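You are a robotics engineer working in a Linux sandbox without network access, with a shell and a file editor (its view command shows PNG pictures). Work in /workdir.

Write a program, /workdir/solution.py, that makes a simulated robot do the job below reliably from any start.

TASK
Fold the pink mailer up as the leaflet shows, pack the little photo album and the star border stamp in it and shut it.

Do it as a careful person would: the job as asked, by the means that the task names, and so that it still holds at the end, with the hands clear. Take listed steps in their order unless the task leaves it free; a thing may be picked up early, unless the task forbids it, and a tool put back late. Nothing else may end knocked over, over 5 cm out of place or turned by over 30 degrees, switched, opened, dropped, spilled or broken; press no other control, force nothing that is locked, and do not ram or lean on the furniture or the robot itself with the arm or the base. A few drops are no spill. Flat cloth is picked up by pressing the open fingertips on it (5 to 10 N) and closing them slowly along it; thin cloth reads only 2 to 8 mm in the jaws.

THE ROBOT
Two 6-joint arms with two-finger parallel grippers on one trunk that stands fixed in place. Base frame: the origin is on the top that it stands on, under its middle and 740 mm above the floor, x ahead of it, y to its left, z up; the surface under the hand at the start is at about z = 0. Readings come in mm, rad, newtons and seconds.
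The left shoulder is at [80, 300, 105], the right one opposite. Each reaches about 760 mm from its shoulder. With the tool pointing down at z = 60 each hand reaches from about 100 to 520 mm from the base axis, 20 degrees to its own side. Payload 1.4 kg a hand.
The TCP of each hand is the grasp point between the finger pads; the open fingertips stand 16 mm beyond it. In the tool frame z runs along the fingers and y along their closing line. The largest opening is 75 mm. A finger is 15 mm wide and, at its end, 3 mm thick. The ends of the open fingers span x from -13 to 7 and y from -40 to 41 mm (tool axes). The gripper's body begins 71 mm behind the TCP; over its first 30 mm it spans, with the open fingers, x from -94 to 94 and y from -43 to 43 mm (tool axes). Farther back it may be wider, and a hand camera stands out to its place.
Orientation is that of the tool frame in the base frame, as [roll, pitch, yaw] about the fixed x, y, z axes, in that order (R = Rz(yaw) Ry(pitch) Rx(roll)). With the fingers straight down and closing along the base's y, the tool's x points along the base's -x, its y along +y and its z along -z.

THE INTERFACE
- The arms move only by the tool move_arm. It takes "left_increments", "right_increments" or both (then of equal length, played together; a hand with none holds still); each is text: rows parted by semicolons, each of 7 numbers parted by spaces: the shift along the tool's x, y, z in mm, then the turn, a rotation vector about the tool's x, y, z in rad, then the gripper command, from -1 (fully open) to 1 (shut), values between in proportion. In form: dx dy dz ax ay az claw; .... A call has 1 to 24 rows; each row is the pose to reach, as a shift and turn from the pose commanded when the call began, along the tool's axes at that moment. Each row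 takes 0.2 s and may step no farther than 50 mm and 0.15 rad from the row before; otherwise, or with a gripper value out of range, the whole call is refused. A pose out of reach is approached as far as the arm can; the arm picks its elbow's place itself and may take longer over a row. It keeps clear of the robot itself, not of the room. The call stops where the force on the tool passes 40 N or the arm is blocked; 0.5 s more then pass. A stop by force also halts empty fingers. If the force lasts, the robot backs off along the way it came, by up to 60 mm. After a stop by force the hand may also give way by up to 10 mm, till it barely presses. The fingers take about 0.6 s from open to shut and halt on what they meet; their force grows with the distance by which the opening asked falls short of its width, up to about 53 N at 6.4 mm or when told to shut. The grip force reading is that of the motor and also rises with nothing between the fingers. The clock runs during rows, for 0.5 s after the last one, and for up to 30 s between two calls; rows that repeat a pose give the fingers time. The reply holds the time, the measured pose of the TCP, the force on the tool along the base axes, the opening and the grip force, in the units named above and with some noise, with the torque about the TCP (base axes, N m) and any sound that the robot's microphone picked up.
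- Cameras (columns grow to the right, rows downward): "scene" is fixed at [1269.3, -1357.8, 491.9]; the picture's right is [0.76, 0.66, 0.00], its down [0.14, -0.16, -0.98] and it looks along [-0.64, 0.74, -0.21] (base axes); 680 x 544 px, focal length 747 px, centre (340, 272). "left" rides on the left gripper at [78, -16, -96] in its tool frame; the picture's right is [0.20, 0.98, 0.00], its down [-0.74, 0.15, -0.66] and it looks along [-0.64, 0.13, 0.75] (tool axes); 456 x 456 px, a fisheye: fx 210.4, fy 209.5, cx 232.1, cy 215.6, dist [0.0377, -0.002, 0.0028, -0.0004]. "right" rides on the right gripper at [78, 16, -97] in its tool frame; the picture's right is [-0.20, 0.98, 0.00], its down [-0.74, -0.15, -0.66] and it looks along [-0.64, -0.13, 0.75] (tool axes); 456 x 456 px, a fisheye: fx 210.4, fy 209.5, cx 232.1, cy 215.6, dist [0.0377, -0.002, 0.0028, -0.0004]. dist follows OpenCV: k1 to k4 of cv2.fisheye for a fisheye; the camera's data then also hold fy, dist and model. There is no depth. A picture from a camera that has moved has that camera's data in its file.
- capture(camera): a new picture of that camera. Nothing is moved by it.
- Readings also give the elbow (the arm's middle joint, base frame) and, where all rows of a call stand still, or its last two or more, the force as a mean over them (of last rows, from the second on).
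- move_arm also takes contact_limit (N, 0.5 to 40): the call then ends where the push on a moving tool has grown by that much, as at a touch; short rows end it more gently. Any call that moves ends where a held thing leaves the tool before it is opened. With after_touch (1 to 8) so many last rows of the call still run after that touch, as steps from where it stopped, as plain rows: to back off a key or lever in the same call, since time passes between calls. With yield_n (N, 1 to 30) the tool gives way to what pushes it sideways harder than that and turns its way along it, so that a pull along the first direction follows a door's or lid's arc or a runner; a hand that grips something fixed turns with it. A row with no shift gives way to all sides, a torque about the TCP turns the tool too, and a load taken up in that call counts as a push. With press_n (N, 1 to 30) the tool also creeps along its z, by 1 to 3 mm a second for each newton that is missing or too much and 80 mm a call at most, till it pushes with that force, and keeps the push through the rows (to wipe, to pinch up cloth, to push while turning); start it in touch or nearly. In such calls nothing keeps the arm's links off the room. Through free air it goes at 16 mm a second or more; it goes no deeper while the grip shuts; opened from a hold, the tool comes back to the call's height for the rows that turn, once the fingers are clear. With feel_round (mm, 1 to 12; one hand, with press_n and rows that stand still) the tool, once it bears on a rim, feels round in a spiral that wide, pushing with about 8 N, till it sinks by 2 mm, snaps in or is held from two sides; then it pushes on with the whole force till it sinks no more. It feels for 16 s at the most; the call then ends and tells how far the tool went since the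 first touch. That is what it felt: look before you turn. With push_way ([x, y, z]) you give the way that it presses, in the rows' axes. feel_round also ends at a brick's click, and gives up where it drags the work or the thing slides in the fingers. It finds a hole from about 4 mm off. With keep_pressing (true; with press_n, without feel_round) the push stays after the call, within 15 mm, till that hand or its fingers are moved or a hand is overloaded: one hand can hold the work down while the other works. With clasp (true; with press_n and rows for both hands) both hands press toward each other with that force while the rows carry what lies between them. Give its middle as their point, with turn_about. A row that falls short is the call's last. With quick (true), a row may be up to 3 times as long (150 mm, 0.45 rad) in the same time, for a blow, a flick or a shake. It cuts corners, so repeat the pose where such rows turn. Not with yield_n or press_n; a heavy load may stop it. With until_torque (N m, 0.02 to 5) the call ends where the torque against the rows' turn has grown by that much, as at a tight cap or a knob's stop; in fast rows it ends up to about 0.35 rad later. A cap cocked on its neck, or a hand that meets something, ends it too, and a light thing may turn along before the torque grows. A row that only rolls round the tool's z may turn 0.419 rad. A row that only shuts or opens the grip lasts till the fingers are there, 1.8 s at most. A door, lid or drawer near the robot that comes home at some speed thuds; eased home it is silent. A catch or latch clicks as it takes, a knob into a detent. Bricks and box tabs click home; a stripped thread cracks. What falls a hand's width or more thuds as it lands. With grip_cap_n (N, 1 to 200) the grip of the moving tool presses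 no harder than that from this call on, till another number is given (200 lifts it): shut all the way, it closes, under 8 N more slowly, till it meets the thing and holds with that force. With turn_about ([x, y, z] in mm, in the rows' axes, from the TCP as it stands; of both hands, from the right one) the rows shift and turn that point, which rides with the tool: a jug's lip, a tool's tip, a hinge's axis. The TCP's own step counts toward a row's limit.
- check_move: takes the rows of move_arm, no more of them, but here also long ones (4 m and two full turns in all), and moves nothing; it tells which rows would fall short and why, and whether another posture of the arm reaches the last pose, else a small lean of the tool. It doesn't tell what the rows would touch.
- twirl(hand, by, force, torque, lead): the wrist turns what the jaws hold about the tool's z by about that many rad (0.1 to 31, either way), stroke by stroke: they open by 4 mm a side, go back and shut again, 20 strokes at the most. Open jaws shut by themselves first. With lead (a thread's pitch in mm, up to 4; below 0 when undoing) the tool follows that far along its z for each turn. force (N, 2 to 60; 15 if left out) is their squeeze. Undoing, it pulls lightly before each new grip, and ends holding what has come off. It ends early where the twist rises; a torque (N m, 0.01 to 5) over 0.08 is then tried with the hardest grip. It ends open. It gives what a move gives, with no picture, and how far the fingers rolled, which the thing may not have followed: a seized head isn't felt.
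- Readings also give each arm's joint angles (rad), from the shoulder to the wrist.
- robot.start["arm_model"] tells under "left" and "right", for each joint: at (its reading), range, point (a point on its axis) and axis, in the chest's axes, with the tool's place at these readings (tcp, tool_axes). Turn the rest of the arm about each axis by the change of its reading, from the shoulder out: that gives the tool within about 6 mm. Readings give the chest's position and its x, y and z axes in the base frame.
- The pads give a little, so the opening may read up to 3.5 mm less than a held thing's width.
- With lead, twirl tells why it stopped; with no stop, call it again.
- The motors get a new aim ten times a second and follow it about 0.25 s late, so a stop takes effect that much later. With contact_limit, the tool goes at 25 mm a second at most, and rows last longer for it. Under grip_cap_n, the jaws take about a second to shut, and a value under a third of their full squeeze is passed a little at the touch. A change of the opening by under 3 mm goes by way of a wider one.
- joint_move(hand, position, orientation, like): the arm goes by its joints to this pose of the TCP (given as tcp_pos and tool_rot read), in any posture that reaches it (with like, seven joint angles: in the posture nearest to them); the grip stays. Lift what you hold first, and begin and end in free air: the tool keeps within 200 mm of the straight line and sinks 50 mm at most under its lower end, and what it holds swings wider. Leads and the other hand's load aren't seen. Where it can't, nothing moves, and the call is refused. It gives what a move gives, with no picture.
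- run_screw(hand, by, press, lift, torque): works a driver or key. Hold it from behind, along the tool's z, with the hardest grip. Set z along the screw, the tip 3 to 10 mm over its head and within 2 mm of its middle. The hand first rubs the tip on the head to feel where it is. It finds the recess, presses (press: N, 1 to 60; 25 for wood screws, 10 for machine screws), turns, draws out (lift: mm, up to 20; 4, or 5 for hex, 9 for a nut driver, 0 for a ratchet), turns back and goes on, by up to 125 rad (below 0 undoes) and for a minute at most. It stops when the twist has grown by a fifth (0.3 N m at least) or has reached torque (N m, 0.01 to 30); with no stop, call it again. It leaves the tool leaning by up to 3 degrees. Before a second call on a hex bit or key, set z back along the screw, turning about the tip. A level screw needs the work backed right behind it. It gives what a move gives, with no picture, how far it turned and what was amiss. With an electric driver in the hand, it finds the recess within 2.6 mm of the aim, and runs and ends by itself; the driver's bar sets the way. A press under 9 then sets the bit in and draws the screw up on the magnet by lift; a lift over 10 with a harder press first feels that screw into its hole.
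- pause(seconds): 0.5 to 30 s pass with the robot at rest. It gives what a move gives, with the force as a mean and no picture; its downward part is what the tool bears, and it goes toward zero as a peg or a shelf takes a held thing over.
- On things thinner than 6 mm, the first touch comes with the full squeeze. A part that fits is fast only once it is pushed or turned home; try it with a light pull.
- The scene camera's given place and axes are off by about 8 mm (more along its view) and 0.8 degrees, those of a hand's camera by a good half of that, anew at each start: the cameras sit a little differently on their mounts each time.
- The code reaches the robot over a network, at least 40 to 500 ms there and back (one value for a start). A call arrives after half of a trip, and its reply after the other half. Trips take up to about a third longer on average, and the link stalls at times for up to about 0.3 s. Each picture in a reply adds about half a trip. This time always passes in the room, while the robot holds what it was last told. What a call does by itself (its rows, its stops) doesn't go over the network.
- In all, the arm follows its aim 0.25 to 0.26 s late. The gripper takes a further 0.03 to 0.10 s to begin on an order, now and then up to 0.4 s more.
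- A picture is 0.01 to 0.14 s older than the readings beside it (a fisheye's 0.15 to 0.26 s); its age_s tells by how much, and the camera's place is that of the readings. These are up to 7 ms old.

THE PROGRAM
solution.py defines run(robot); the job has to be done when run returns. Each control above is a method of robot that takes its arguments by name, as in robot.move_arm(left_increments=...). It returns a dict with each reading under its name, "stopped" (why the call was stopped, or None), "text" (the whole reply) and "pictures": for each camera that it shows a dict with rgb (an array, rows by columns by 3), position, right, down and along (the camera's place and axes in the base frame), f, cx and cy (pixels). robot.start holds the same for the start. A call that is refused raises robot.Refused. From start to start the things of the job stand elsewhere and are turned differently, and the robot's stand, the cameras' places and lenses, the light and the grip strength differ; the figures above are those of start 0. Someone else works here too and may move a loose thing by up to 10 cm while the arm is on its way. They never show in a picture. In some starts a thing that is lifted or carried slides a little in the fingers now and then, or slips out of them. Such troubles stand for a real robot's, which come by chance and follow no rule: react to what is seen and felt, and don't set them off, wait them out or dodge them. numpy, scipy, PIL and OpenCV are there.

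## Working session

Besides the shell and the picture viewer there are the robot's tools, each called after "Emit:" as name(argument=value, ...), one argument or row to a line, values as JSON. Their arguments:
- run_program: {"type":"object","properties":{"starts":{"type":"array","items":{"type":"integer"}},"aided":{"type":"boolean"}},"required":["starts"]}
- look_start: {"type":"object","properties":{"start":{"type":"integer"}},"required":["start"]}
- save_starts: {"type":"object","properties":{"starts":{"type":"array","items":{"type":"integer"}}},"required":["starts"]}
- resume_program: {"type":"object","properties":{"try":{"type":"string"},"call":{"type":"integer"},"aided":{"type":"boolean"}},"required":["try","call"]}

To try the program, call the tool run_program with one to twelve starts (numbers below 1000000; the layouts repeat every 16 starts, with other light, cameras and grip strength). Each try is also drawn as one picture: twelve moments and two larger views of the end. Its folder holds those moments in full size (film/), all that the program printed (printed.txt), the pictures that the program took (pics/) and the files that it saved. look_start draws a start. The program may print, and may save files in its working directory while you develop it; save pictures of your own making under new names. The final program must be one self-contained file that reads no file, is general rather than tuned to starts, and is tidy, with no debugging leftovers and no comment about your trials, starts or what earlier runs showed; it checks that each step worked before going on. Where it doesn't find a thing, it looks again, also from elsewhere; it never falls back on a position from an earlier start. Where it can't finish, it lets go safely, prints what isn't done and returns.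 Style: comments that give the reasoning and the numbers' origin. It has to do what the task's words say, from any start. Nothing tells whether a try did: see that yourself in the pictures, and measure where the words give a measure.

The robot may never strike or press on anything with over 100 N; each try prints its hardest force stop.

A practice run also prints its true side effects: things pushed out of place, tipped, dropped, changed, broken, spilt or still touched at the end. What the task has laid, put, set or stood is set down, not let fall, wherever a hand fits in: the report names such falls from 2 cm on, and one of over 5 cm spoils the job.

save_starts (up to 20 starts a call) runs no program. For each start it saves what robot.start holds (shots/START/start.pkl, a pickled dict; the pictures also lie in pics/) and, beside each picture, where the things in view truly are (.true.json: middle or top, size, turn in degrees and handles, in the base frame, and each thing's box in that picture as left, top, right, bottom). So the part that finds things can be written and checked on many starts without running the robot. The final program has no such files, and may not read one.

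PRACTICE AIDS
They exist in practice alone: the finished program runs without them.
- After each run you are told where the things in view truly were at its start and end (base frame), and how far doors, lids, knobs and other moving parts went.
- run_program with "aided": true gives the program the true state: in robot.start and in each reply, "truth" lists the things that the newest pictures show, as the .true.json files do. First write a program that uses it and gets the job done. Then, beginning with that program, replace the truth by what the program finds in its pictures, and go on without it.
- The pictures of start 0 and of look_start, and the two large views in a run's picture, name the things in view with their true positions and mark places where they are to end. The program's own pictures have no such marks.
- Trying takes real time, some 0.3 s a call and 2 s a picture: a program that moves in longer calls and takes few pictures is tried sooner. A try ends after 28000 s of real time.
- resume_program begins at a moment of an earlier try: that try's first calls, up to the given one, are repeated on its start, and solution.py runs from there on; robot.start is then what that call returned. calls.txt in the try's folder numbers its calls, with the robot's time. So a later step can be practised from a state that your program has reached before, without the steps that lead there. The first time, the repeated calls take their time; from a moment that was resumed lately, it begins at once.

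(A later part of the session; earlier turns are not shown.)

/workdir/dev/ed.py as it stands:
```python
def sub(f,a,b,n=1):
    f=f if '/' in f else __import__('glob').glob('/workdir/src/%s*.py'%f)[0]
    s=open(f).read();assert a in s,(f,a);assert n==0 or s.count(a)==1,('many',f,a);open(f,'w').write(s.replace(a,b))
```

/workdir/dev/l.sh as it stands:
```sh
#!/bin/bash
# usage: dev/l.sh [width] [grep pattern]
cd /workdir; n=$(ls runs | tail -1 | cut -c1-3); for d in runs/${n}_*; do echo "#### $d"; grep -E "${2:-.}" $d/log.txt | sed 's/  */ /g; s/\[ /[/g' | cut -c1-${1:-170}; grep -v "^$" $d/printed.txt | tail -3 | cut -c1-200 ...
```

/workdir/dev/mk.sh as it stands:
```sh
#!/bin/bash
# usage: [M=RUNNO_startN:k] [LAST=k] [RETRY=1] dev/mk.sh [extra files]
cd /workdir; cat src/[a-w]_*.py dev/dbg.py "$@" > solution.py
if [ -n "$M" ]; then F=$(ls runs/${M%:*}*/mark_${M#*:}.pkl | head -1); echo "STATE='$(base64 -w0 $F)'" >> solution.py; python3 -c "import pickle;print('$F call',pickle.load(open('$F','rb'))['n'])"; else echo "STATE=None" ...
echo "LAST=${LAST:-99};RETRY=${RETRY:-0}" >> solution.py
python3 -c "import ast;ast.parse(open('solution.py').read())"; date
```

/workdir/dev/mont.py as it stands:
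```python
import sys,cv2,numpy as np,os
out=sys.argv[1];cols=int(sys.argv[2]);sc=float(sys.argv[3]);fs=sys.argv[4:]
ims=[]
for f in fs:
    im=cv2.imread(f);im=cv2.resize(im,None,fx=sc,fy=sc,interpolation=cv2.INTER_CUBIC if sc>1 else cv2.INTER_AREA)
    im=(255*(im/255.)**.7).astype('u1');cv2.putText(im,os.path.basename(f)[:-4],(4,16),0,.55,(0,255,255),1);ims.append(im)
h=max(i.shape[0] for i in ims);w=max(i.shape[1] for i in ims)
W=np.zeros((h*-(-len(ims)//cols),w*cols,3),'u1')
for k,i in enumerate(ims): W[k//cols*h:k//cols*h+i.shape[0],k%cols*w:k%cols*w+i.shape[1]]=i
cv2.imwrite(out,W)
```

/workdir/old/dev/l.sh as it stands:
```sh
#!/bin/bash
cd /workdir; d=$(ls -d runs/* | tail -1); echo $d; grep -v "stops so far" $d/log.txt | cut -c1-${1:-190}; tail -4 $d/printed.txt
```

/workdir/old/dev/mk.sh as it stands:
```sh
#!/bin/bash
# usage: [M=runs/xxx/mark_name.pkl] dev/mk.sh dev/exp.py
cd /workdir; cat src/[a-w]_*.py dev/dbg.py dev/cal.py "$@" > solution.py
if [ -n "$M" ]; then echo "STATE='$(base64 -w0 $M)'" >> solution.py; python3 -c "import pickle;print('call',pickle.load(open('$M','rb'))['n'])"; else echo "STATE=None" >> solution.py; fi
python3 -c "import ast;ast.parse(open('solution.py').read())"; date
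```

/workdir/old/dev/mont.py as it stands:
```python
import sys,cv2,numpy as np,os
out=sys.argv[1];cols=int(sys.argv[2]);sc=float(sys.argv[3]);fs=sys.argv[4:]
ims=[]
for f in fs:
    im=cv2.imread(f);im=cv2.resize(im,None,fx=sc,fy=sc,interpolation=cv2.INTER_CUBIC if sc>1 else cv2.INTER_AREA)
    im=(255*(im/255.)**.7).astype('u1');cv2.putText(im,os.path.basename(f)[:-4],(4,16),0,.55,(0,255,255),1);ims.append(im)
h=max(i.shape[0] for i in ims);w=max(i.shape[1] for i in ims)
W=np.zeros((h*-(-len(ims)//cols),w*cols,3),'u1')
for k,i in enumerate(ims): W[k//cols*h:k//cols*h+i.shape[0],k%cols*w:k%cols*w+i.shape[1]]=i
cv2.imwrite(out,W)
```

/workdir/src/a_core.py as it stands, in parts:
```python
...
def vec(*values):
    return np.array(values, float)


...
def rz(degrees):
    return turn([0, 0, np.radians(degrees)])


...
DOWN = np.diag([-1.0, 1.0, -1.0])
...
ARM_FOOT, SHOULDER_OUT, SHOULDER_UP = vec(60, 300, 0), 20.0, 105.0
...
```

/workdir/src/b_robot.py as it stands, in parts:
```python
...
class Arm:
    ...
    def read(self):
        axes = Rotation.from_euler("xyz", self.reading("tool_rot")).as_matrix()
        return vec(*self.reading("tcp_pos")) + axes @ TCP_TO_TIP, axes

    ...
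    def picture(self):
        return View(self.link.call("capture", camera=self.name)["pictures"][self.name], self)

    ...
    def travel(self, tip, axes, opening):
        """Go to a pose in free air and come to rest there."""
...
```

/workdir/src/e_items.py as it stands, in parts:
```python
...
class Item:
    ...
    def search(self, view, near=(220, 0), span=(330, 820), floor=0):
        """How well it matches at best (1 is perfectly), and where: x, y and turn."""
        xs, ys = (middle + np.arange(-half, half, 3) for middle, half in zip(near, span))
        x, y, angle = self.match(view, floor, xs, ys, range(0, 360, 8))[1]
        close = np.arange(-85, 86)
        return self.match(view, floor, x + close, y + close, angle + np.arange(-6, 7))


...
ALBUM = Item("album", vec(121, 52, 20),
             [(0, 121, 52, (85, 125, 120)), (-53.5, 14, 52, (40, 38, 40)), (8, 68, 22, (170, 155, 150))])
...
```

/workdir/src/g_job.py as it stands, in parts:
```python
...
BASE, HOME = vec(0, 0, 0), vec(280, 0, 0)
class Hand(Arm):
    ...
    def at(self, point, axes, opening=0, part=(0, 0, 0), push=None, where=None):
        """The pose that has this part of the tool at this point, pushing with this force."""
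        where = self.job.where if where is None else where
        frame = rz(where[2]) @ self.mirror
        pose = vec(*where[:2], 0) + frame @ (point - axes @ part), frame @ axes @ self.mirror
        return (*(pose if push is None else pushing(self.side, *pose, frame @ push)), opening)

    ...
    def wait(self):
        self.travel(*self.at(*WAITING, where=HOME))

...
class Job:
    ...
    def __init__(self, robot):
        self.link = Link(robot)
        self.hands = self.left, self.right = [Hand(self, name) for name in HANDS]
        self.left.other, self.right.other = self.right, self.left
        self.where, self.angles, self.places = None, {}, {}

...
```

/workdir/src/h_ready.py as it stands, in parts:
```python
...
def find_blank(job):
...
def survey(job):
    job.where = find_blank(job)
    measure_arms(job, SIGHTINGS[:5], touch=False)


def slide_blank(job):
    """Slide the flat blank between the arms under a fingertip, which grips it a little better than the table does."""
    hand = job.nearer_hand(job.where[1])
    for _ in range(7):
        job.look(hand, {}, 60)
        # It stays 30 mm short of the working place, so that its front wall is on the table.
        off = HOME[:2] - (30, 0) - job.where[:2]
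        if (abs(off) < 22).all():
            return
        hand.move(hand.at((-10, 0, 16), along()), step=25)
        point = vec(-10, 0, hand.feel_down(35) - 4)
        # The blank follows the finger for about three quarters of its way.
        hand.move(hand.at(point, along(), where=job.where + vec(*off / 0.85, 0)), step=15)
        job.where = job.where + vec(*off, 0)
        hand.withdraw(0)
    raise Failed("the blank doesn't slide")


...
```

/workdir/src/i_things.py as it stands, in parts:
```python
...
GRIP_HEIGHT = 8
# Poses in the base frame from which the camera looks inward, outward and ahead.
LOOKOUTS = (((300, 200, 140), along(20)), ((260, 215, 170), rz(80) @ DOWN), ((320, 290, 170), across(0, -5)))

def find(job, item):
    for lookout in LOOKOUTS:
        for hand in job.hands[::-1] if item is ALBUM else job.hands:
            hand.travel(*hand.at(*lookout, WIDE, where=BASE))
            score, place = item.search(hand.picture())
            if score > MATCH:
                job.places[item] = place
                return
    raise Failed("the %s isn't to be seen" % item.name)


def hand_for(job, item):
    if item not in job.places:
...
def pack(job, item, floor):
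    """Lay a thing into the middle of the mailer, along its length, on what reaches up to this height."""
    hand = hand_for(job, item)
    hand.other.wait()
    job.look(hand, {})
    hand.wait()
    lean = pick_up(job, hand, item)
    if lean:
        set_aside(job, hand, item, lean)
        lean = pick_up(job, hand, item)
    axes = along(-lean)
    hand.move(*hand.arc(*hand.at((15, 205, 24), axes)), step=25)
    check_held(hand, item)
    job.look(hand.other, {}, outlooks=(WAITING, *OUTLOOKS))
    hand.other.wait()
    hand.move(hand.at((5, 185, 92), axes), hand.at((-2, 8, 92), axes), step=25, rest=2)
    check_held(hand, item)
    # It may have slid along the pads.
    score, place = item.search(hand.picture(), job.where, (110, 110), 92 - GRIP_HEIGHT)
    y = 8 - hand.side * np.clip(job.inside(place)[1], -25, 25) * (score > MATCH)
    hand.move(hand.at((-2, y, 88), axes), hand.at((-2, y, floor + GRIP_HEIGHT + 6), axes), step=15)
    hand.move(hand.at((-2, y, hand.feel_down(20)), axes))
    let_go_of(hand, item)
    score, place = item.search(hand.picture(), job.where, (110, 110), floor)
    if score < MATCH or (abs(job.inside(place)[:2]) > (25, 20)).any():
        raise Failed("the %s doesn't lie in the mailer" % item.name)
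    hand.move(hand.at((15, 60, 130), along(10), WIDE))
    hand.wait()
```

Emit:
run_program(
  starts=[0,5,10,9],
  aided=true,
)

```text
start 0: the program ran to its end; ended at 114 s after 48 calls; force stops 0; side effects: none; picture: runs/046_start0/film.png
truly, at the start (base frame, mm): pink mailer middle [248.0, -33.0, 2.0], turned 71.0 degrees; little photo album middle [157.0, -425.0, 10.0], turned -87.0 degrees; pink mailer inside top [244.0, -32.0, 3.0], turned 71.0 degrees; star border stamp middle [177.0, 250.0, 11.0], turned 84.0 degrees; pink mailer right inner wall middle [310.0, 146.0, 2.0], turned to 0.0 degrees (shut 90.0, open 0.0); pink mailer right wall top middle [298.0, 113.0, 2.0], turned to 0.0 degrees (shut 90.0, open 0.0); pink mailer right outer wall middle [287.0, 80.0, 2.0], turned to -0.0 degrees (shut 90.0, open 0.0); pink mailer right front ear middle [366.0, 42.0, 2.0], turned to -0.0 degrees (shut 90.0, open 0.0); pink mailer right back ear middle [202.0, 99.0, 2.0], turned to 0.0 degrees (shut 90.0, open 0.0); pink mailer right lid wing middle [115.0, 119.0, 2.0], turned to 0.0 degrees (shut 90.0, open 0.0); pink mailer left inner wall middle [186.0, -212.0, 2.0], turned to 0.0 degrees (shut 90.0, open 0.0); folded cream baby top middle [-149.0, -787.0, 34.0], turned 91.0 degrees; folded blue baby top middle [-154.0, -788.0, 14.0], turned 89.0 degrees; pink mailer front wall middle [331.0, -62.0, 2.0], turned to 0.0 degrees (shut 90.0, open 0.0); cream keepsake tray middle [-152.0, -790.0, 13.0], turned 90.0 degrees; pink mailer left wall top middle [197.0, -179.0, 2.0], turned to 0.0 degrees (shut 90.0, open 0.0)
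truly, at the end (base frame, mm): pink mailer middle [248.0, -33.0, 2.0], turned 71.0 degrees; little photo album middle [157.0, -425.0, 10.0], turned -87.0 degrees; pink mailer inside top [244.0, -32.0, 3.0], turned 71.0 degrees; star border stamp middle [177.0, 250.0, 11.0], turned 84.0 degrees; pink mailer left front ear middle [294.0, -165.0, 2.0], turned to -0.0 degrees (shut 90.0, open 0.0); pink mailer right inner wall middle [310.0, 146.0, 2.0], turned to 0.0 degrees (shut 90.0, open 0.0); pink mailer left inner wall middle [186.0, -212.0, 2.0], turned to 0.0 degrees (shut 90.0, open 0.0); pink mailer left wall top middle [197.0, -179.0, 2.0], turned to 0.0 degrees (shut 90.0, open 0.0); pink mailer right wall top middle [298.0, 113.0, 2.0], turned to 0.0 degrees (shut 90.0, open 0.0); pink mailer left outer wall middle [208.0, -147.0, 2.0], turned to -0.0 degrees (shut 90.0, open 0.0); pink mailer right outer wall middle [287.0, 80.0, 2.0], turned to -0.0 degrees (shut 90.0, open 0.0); pink mailer right back ear middle [202.0, 99.0, 2.0], turned to 0.0 degrees (shut 90.0, open 0.0); pink mailer front wall middle [331.0, -62.0, 2.0], turned to 0.0 degrees (shut 90.0, open 0.0); pink mailer right front ear middle [366.0, 42.0, 2.0], turned to -0.0 degrees (shut 90.0, open 0.0); pink mailer left back ear middle [130.0, -109.0, 2.0], turned to 0.0 degrees (shut 90.0, open 0.0); pink mailer right lid wing middle [115.0, 119.0, 2.0], turned to 0.0 degrees (shut 90.0, open 0.0)
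truly, parts that move: pink mailer right inner wall turns from 90 (shut) to 0 (open) degrees: 0 at the start, 0 to 0 on the way, 0 at the end; pink mailer right wall top turns from 90 (shut) to 0 (open) degrees: 0 at the start, 0 to 0 on the way, 0 at the end; pink mailer right outer wall turns from 90 (shut) to 0 (open) degrees: -0 at the start, -0 to -0 on the way, -0 at the end; pink mailer right front ear turns from 90 (shut) to 0 (open) degrees: -0 at the start, -0 to -0 on the way, -0 at the end; pink mailer right back ear turns from 90 (shut) to 0 (open) degrees: 0 at the start, 0 to 0 on the way, 0 at the end; pink mailer right lid wing turns from 90 (shut) to 0 (open) degrees: 0 at the start, 0 to 0 on the way, 0 at the end; pink mailer left inner wall turns from 90 (shut) to 0 (open) degrees: 0 at the start, 0 to 0 on the way, 0 at the end; pink mailer front wall turns from 90 (shut) to 0 (open) degrees: 0 at the start, 0 to 0 on the way, 0 at the end

start 5: the program ran to its end; ended at 113 s after 59 calls; force stops 0; side effects: swap box is still touched; picture: runs/046_start5/film.png
truly, at the start (base frame, mm): pink mailer middle [170.0, 29.0, 2.0], turned 101.0 degrees; little photo album middle [253.0, -409.0, 10.0], turned 131.0 degrees; pink mailer inside top [167.0, 28.0, 3.0], turned 101.0 degrees; star border stamp middle [274.0, 353.0, 11.0], turned -29.0 degrees; pink mailer right front ear middle [235.0, 153.0, 2.0], turned to -0.0 degrees (shut 90.0, open 0.0); pink mailer right inner wall middle [135.0, 215.0, 2.0], turned to 0.0 degrees (shut 90.0, open 0.0); pink mailer right wall top middle [141.0, 181.0, 2.0], turned to 0.0 degrees (shut 90.0, open 0.0); pink mailer front wall middle [257.0, 45.0, 2.0], turned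 to 0.0 degrees (shut 90.0, open 0.0); pink mailer right outer wall middle [148.0, 147.0, 2.0], turned to -0.0 degrees (shut 90.0, open 0.0); pink mailer left inner wall middle [206.0, -157.0, 2.0], turned to 0.0 degrees (shut 90.0, open 0.0); pink mailer left wall top middle [200.0, -123.0, 2.0], turned to 0.0 degrees (shut 90.0, open 0.0); pink mailer right back ear middle [65.0, 121.0, 2.0], turned to 0.0 degrees (shut 90.0, open 0.0); pink mailer left front ear middle [276.0, -63.0, 2.0], turned to -0.0 degrees (shut 90.0, open 0.0); pink mailer left outer wall middle [193.0, -89.0, 2.0], turned to -0.0 degrees (shut 90.0, open 0.0); pink mailer left back ear middle [106.0, -95.0, 2.0], turned to 0.0 degrees (shut 90.0, open 0.0); pink mailer back wall middle [84.0, 12.0, 2.0], turned to -0.0 degrees (shut 90.0, open 0.0)
truly, at the end (base frame, mm): pink mailer middle [208.0, 17.0, 2.0], turned 100.0 degrees; little photo album middle [253.0, -409.0, 10.0], turned 131.0 degrees; pink mailer inside top [204.0, 16.0, 3.0], turned 100.0 degrees; star border stamp middle [274.0, 353.0, 11.0], turned -29.0 degrees; pink mailer front wall middle [294.0, 32.0, 2.0], turned to 0.1 degrees (shut 90.0, open 0.0); pink mailer left outer wall middle [229.0, -101.0, 2.0], turned to 0.0 degrees (shut 90.0, open 0.0); pink mailer back wall middle [121.0, 1.0, 2.0], turned to 0.0 degrees (shut 90.0, open 0.0); pink mailer left front ear middle [313.0, -76.0, 2.0], turned to 0.0 degrees (shut 90.0, open 0.0); pink mailer right outer wall middle [187.0, 135.0, 2.0], turned to 0.0 degrees (shut 90.0, open 0.0); pink mailer right front ear middle [274.0, 140.0, 2.0], turned to 0.0 degrees (shut 90.0, open 0.0); pink mailer left wall top middle [235.0, -136.0, 2.0], turned to -0.0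 degrees (shut 90.0, open 0.0); pink mailer left back ear middle [142.0, -107.0, 2.0], turned to 0.0 degrees (shut 90.0, open 0.0); pink mailer right back ear middle [103.0, 110.0, 2.0], turned to 0.0 degrees (shut 90.0, open 0.0); pink mailer right wall top middle [181.0, 169.0, 2.0], turned to 0.0 degrees (shut 90.0, open 0.0); pink mailer left inner wall middle [241.0, -169.0, 2.0], turned to -0.0 degrees (shut 90.0, open 0.0); pink mailer lid middle [36.0, -14.0, 2.0], turned to -0.0 degrees (shut 90.0, open 0.0)
truly, parts that move: pink mailer right front ear turns from 90 (shut) to 0 (open) degrees: -0 at the start, -0 to -0 on the way, 0 at the end; pink mailer right inner wall turns from 90 (shut) to 0 (open) degrees: 0 at the start, 0 to 0 on the way, -0 at the end; pink mailer right wall top turns from 90 (shut) to 0 (open) degrees: 0 at the start, 0 to 0 on the way, 0 at the end; pink mailer front wall turns from 90 (shut) to 0 (open) degrees: 0 at the start, 0 to 0.1 on the way, 0.1 at the end; pink mailer right outer wall turns from 90 (shut) to 0 (open) degrees: -0 at the start, -0 to -0 on the way, 0 at the end; pink mailer left inner wall turns from 90 (shut) to 0 (open) degrees: 0 at the start, 0 to 0 on the way, -0 at the end; pink mailer left wall top turns from 90 (shut) to 0 (open) degrees: 0 at the start, 0 to 0 on the way, -0 at the end; pink mailer right back ear turns from 90 (shut) to 0 (open) degrees: 0 at the start, 0 to 0 on the way, 0 at the end

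start 10: the program ran to its end; ended at 106 s after 48 calls; force stops 0; side effects: none; picture: runs/046_start10/film.png
truly, at the start (base frame, mm): pink mailer middle [304.0, -202.0, 2.0], turned 99.0 degrees; little photo album middle [218.0, -629.0, 10.0], turned -162.0 degrees; pink mailer inside top [300.0, -203.0, 3.0], turned 99.0 degrees; star border stamp middle [324.0, 240.0, 11.0], turned 154.0 degrees; pink mailer left front ear middle [406.0, -298.0, 2.0], turned to -0.0 degrees (shut 90.0, open 0.0); pink mailer left outer wall middle [322.0, -321.0, 2.0], turned to -0.0 degrees (shut 90.0, open 0.0); pink mailer left wall top middle [327.0, -355.0, 2.0], turned to 0.0 degrees (shut 90.0, open 0.0); pink mailer front wall middle [390.0, -189.0, 2.0], turned to 0.0 degrees (shut 90.0, open 0.0); pink mailer left inner wall middle [332.0, -389.0, 2.0], turned to 0.0 degrees (shut 90.0, open 0.0); pink mailer left back ear middle [234.0, -324.0, 2.0], turned to 0.0 degrees (shut 90.0, open 0.0); pink mailer back wall middle [217.0, -215.0, 2.0], turned to -0.0 degrees (shut 90.0, open 0.0); pink mailer right front ear middle [373.0, -80.0, 2.0], turned to -0.0 degrees (shut 90.0, open 0.0); pink mailer right outer wall middle [286.0, -83.0, 2.0], turned to -0.0 degrees (shut 90.0, open 0.0); pink mailer left lid wing middle [146.0, -327.0, 2.0], turned to 0.0 degrees (shut 90.0, open 0.0); pink mailer right back ear middle [202.0, -106.0, 2.0], turned to 0.0 degrees (shut 90.0, open 0.0); pink mailer right wall top middle [281.0, -49.0, 2.0], turned to 0.0 degrees (shut 90.0, open 0.0)
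truly, at the end (base frame, mm): pink mailer middle [304.0, -202.0, 2.0], turned 99.0 degrees; little photo album middle [218.0, -629.0, 10.0], turned -162.0 degrees; pink mailer inside top [300.0, -203.0, 3.0], turned 99.0 degrees; star border stamp middle [324.0, 240.0, 11.0], turned 154.0 degrees; pink mailer left outer wall middle [322.0, -321.0, 2.0], turned to -0.0 degrees (shut 90.0, open 0.0); pink mailer left wall top middle [327.0, -355.0, 2.0], turned to 0.0 degrees (shut 90.0, open 0.0); pink mailer left back ear middle [234.0, -324.0, 2.0], turned to 0.0 degrees (shut 90.0, open 0.0); pink mailer left front ear middle [406.0, -298.0, 2.0], turned to -0.0 degrees (shut 90.0, open 0.0); pink mailer left inner wall middle [332.0, -389.0, 2.0], turned to 0.0 degrees (shut 90.0, open 0.0); pink mailer back wall middle [217.0, -215.0, 2.0], turned to -0.0 degrees (shut 90.0, open 0.0); pink mailer front wall middle [390.0, -189.0, 2.0], turned to 0.0 degrees (shut 90.0, open 0.0); pink mailer left lid wing middle [146.0, -327.0, 2.0], turned to 0.0 degrees (shut 90.0, open 0.0); pink mailer lid middle [131.0, -228.0, 2.0], turned to -0.0 degrees (shut 90.0, open 0.0); pink mailer right outer wall middle [286.0, -83.0, 2.0], turned to -0.0 degrees (shut 90.0, open 0.0); pink mailer right back ear middle [202.0, -106.0, 2.0], turned to 0.0 degrees (shut 90.0, open 0.0); pink mailer right front ear middle [373.0, -80.0, 2.0], turned to -0.0 degrees (shut 90.0, open 0.0)
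truly, parts that move: pink mailer left front ear turns from 90 (shut) to 0 (open) degrees: -0 at the start, -0 to -0 on the way, -0 at the end; pink mailer left outer wall turns from 90 (shut) to 0 (open) degrees: -0 at the start, -0 to -0 on the way, -0 at the end; pink mailer left wall top turns from 90 (shut) to 0 (open) degrees: 0 at the start, 0 to 0 on the way, 0 at the end; pink mailer front wall turns from 90 (shut) to 0 (open) degrees: 0 at the start, 0 to 0 on the way, 0 at the end; pink mailer left inner wall turns from 90 (shut) to 0 (open) degrees: 0 at the start, 0 to 0 on the way, 0 at the end; pink mailer left back ear turns from 90 (shut) to 0 (open) degrees: 0 at the start, 0 to 0 on the way, 0 at the end; pink mailer back wall turns from 90 (shut) to 0 (open) degrees: -0 at the start, -0 to -0 on the way, -0 at the end; pink mailer right front ear turns from 90 (shut) to 0 (open) degrees: -0 at the start, -0 to -0 on the way, -0 at the end

start 9: the program ran to its end; ended at 143 s after 80 calls; force stops 0; side effects: none; picture: runs/046_start9/film.png
truly, at the start (base frame, mm): pink mailer middle [245.0, 202.0, 2.0], turned 128.0 degrees; little photo album middle [215.0, -214.0, 10.0], turned -5.0 degrees; pink mailer inside top [242.0, 199.0, 3.0], turned 128.0 degrees; star border stamp middle [284.0, 495.0, 11.0], turned -146.0 degrees; pink mailer right inner wall middle [129.0, 352.0, 2.0], turned to 0.0 degrees (shut 90.0, open 0.0); pink mailer right wall top middle [150.0, 325.0, 2.0], turned to 0.0 degrees (shut 90.0, open 0.0); pink mailer right front ear middle [246.0, 342.0, 2.0], turned to -0.0 degrees (shut 90.0, open 0.0); pink mailer right outer wall middle [172.0, 297.0, 2.0], turned to -0.0 degrees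 (shut 90.0, open 0.0); pink mailer right back ear middle [109.0, 236.0, 2.0], turned to 0.0 degrees (shut 90.0, open 0.0); pink mailer front wall middle [314.0, 255.0, 2.0], turned to 0.0 degrees (shut 90.0, open 0.0); pink mailer left inner wall middle [360.0, 52.0, 2.0], turned to 0.0 degrees (shut 90.0, open 0.0); pink mailer left wall top middle [339.0, 79.0, 2.0], turned to 0.0 degrees (shut 90.0, open 0.0); pink mailer right lid wing middle [45.0, 175.0, 2.0], turned to 0.0 degrees (shut 90.0, open 0.0); pink mailer left lid wing middle [167.0, 16.0, 2.0], turned to 0.0 degrees (shut 90.0, open 0.0); pink mailer left back ear middle [243.0, 62.0, 2.0], turned to 0.0 degrees (shut 90.0, open 0.0); pink mailer back wall middle [175.0, 148.0, 2.0], turned to -0.0 degrees (shut 90.0, open 0.0)
truly, at the end (base frame, mm): pink mailer middle [247.0, 57.0, 2.0], turned 119.0 degrees; little photo album middle [244.0, -300.0, 10.0], turned -1.0 degrees; pink mailer inside top [244.0, 55.0, 3.0], turned 119.0 degrees; star border stamp middle [284.0, 495.0, 11.0], turned -146.0 degrees; pink mailer left back ear middle [226.0, -81.0, 2.0], turned to 0.1 degrees (shut 90.0, open 0.0); pink mailer back wall middle [170.0, 14.0, 2.0], turned to 0.0 degrees (shut 90.0, open 0.0); pink mailer left outer wall middle [306.0, -47.0, 2.0], turned to 0.0 degrees (shut 90.0, open 0.0); pink mailer left wall top middle [323.0, -78.0, 2.0], turned to 0.0 degrees (shut 90.0, open 0.0); pink mailer left lid wing middle [144.0, -116.0, 2.0], turned to 0.1 degrees (shut 90.0, open 0.0); pink mailer left inner wall middle [340.0, -108.0, 2.0], turned to 0.0 degrees (shut 90.0, open 0.0); pink mailer lid middle [95.0, -28.0, 2.0], turned to -0.0 degrees (shut 90.0, open 0.0); pink mailer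 left front ear middle [377.0, 4.0, 2.0], turned to 0.0 degrees (shut 90.0, open 0.0); pink mailer front wall middle [324.0, 100.0, 2.0], turned to 0.1 degrees (shut 90.0, open 0.0); pink mailer right back ear middle [118.0, 111.0, 2.0], turned to 0.3 degrees (shut 90.0, open 0.0); pink mailer right outer wall middle [188.0, 162.0, 2.0], turned to 0.0 degrees (shut 90.0, open 0.0); pink mailer right lid wing middle [46.0, 59.0, 2.0], turned to 0.1 degrees (shut 90.0, open 0.0)
truly, parts that move: pink mailer right inner wall turns from 90 (shut) to 0 (open) degrees: 0 at the start, 0 to 0 on the way, -0 at the end; pink mailer right wall top turns from 90 (shut) to 0 (open) degrees: 0 at the start, 0 to 0 on the way, -0 at the end; pink mailer right front ear turns from 90 (shut) to 0 (open) degrees: -0 at the start, -0 to -0 on the way, 0 at the end; pink mailer right outer wall turns from 90 (shut) to 0 (open) degrees: -0 at the start, -0 to 0.1 on the way, 0 at the end; pink mailer right back ear turns from 90 (shut) to 0 (open) degrees: 0 at the start, 0 to 0.3 on the way, 0.3 at the end; pink mailer front wall turns from 90 (shut) to 0 (open) degrees: 0 at the start, 0 to 0.1 on the way, 0.1 at the end; pink mailer left inner wall turns from 90 (shut) to 0 (open) degrees: 0 at the start, 0 to 0 on the way, 0 at the end; pink mailer left wall top turns from 90 (shut) to 0 (open) degrees: 0 at the start, 0 to 0 on the way, 0 at the end
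```

```bash
cd /workdir && dev/l.sh 190
```

```text
#### runs/046_start0
== 0 survey call 0 t=0
search [260. -35. -21.] 0.58 true [248. -33. -19.]
cal [248.2 -32.7 -19.2] true [248. -33. -19.] n 10 miss [1 1 2 2 2 1 3 2 2 4] cam [1.8 -0.2 -3.9] [3.5 6.1 -2.2]
== 1 make_room album call 31 t=71
[33] album 0.31 [185. 107. 119.] true (157.0, -425.0, 10.0, -87.0, 0)
[35] album 0.38 [180. -81. 241.] true (157.0, -425.0, 10.0, -87.0, 0)
[38] album 0.33 [106. -744. 192.] true (157.0, -425.0, 10.0, -87.0, 0)
[41] album 0.36 [358. 632. 81.] true (157.0, -425.0, 10.0, -87.0, 0)
[43] album 0.32 [194. -418. 277.] true (157.0, -425.0, 10.0, -87.0, 0)
[45] album 0.30 [322. 636. 90.] true (157.0, -425.0, 10.0, -87.0, 0)
FAIL Failed("the album isn't to be seen") [('make_room', 986), ('hand_for', 915), ('find', 910)]
[48] end [248. -33. -19.] 
#### runs/046_start10
== 0 survey call 0 t=0
search [315. -200. 9.] 0.63 true [304. -202. 9.]
cal [307.8 -202.4 7.7] true [304. -202. 9.] n 10 miss [1 3 5 2 7 1 1 4 1 2] cam [-1.5 5.6 0.4] [5.6 4. -0.7]
== 1 make_room album call 31 t=65
[33] album 0.32 [74. 660. 290.] true (218.0, -629.0, 10.0, -162.0, 0)
[35] album 0.35 [218. -578. 195.] true (218.0, -629.0, 10.0, -162.0, 0)
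[38] album 0.35 [204. -626. 0.] true (218.0, -629.0, 10.0, -162.0, 0)
[41] album 0.29 [259. 473. 90.] true (218.0, -629.0, 10.0, -162.0, 0)
[43] album 0.35 [228. -375. 180.] true (218.0, -629.0, 10.0, -162.0, 0)
[45] album 0.36 [354. 21. 90.] true (218.0, -629.0, 10.0, -162.0, 0)
FAIL Failed("the album isn't to be seen") [('make_room', 986), ('hand_for', 915), ('find', 910)]
[48] end [304. -202. 9.] 
#### runs/046_start5
== 0 survey call 0 t=0
search [205. -5. 15.] 0.41 true [170. 29. 11.]
search [165. 30. 12.] 0.15 true [170. 29. 11.]
cal [150.8 32. 11.2] true [170. 29. 11.] n 10 miss [1 2 4 4 3 4 2 5 2 5] cam [2.3 2. 5.3] [-3.9 2. 5.4]
== 1 make_room album call 31 t=58
[33] album 0.39 [181. 74. 119.] true (253.0, -409.0, 10.0, 131.0, 0)
[35] album 0.36 [-7. 13. 44.] true (253.0, -409.0, 10.0, 131.0, 0)
[38] album 0.71 [242. -406. 133.] true (253.0, -409.0, 10.0, 131.0, 0)
== 2 make_room stamp call 40 t=81
[41] stamp 0.39 [512. 105. 271.] true (274.0, 353.0, 11.0, -29.0, 0)
[43] stamp 0.51 [256. 313. 148.] true (274.0, 353.0, 11.0, -29.0, 0)
[46] stamp 0.82 [253. 356. 330.] true (274.0, 353.0, 11.0, -29.0, 0)
== 3 settle call 48 t=102
[50] fit l [153.7 32.9 11.5] s 0.80 n 347 | d [2.9 0.9 0.3] 
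 [55] felt 6.8 l [-10.9 0.5 5.8] err [-0.9 0.3 1.8] F [0.3 -1.6 6.7] gap 0.2
 [56] left hand out of reach, approached as far as the arm can: row 6 (row 6: the arm would meet the other arm; short by 14.0 mm and 0.0 rad)
FAIL Failed('the left arm was stopped: out of reach') [('settle', 888), ('slide_blank', 881), ('move', 244)]
[59] end [208. 17. 10.] 
#### runs/046_start9
== 0 survey call 0 t=0
search [240. 190. 42.] 0.51 true [245. 202. 38.]
search [205. 160. 57.] 0.04 true [245. 202. 38.]
cal [246.9 203.3 38.7] true [245. 202. 38.] n 9 miss [3 1 1 2 2 2 2 5 1] cam [-6.6 2. 4.6] [-3.6 -2.5 6.5]
== 1 make_room album call 31 t=62
[33] album 0.82 [225. -215. -4.] true (215.0, -214.0, 10.0, -5.0, 0)
[36] album 0.79 [220. -211. 356.] true (215.0, -214.0, 10.0, -5.0, 0)
[39] album 0.79 [220. -211. -4.] true (215.0, -214.0, 10.0, -5.0, 0)
 [46] felt 3.5 r [-286.2 300.8 0.8] err [-0.4 -0.4 3.8] F [3.4 -0.2 20.9] gap 74.6
 [55] felt 12.2 r [-318.1 388.2 9.7] err [-1. -0.1 3.7] F [1.8 1.9 17.7] gap 51.3
== 2 make_room stamp call 58 t=102
[60] stamp 0.40 [364. -733. 281.] true (284.0, 495.0, 11.0, -146.0, 0)
[62] stamp 0.53 [287. 450. 223.] true (284.0, 495.0, 11.0, -146.0, 0)
[65] stamp 0.70 [280. 482. 216.] true (284.0, 495.0, 11.0, -146.0, 0)
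== 3 settle call 67 t=126
[69] fit l [248.1 206.3 38.9] s 0.68 n 342 | d [1.2 3. 0.2] 
 [75] felt 3.9 l [-11.2 0.2 3. ] err [-1.2 0.2 2. ] F [-0.4 -1.9 7.1] gap 0.0
 [77] left hand out of reach, approached as far as the arm can: row 3 (row 3: the arm would meet the other arm; short by 11.0 mm and 0.0 rad)
FAIL Failed('the left arm was stopped: out of reach') [('settle', 888), ('slide_blank', 883), ('withdraw', 769)]
[80] end [247. 57. 29.] 
```

```bash
cd /workdir && python3 dev/mont.py m.png 4 0.7 runs/046_start0/v0{33,38,43}r.png runs/046_start0/v035l.png runs/046_start10/v0{33,38,43}r.png runs/046_start10/v035l.png
```

```text
(no output)
```

View /workdir/m.png

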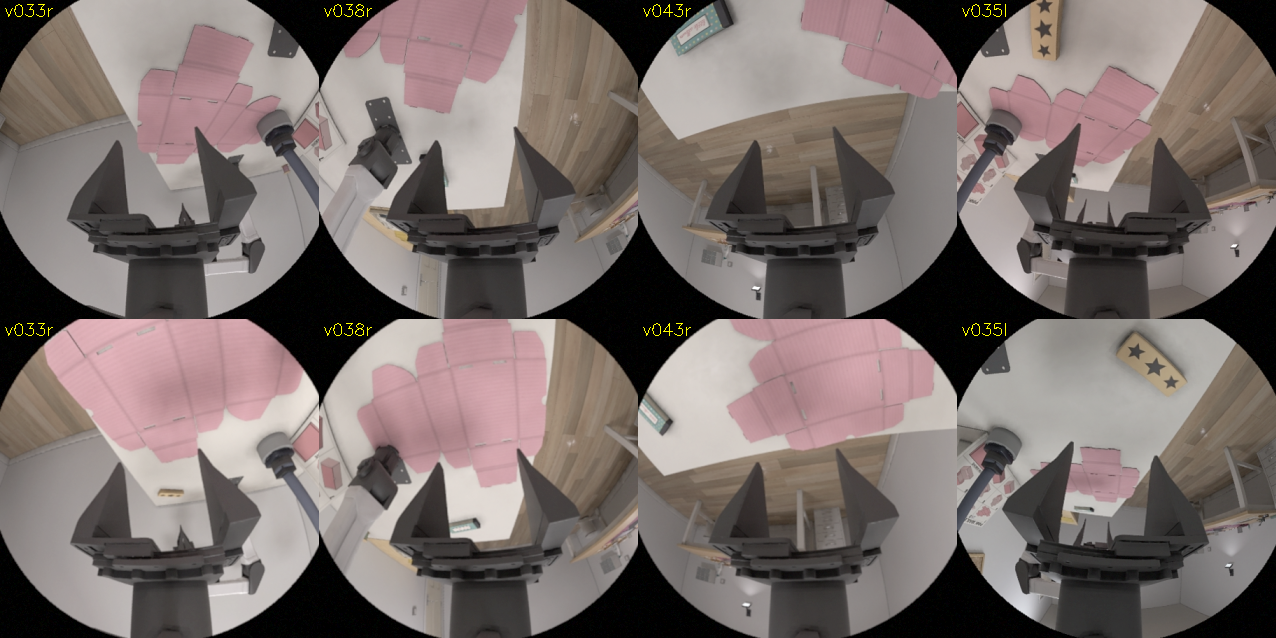

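```bash
cd /workdir && python3 - <<'E'
exec(open('dev/ed.py').read())
s=open('src/i_things.py').read()
a=s.index('# Poses in the base frame from which');b=s.index('            score, place = item.search(hand.picture())')
s=s[:a]+'''

def find(job, item):
    """Look down beside the place where the blank lay, each hand on its own side."""
    for x, aside in ((220, 360), (300, 470), (300, 240), (150, 450)):
        for hand in job.hands[::-1] if item is ALBUM else job.hands:
            way = vec(x, max(230, hand.side * job.middle + aside), 0) - ARM_FOOT
            outward = rz(np.degrees(np.arctan2(way[1], way[0])))
            # Nearer than 215 mm to the arm's foot, the camera would meet the upper arm.
            point = ARM_FOOT + outward @ (max(215, np.linalg.norm(way)), 0, 155)
            hand.travel(*hand.at(point, outward @ DOWN, where=BASE))
'''+s[b:]
open('src/i_things.py','w').write(s)
sub('h','''    job.where = find_blank(job)
''','''    job.where = find_blank(job)
    job.middle = job.where[1]
''')
sub('g','self.where, self.angles, self.places = None, {}, {}','self.where, self.middle, self.angles, self.places = None, None, {}, {}')
sub('h','''    for _ in range(7):
''','''    hand.other.wait()
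    for _ in range(7):
''')
E
python3 dev/dry.py -190 9 make_room; python3 dev/dry.py 240 9 make_room; LAST=7 dev/mk.sh
```

```text
== blank -190.0 9.0
  make_room r find 19 J4 -0 @23 /24
  make_room r find 19 J4 -0 @0 /2
  make_room r make_room 106 J4 2 @0 /24
  make_room l find 19 J4 2 @15 /18
  make_room l pick_up 58 J4 3 @0 /15
== blank 240.0 9.0
  make_room r find 19 J4 2 @15 /18
  make_room r pick_up 58 J4 5 @0 /7
  make_room l find 19 J4 -5 @23 wall (739, 'j5', 23) /24
  make_room l find 19 J4 -5 @0 wall (739, 'j5', 1) /2
  make_room l make_room 106 J4 2 @0 wall (724, 'j5', 0) /24
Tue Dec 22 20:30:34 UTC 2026
```

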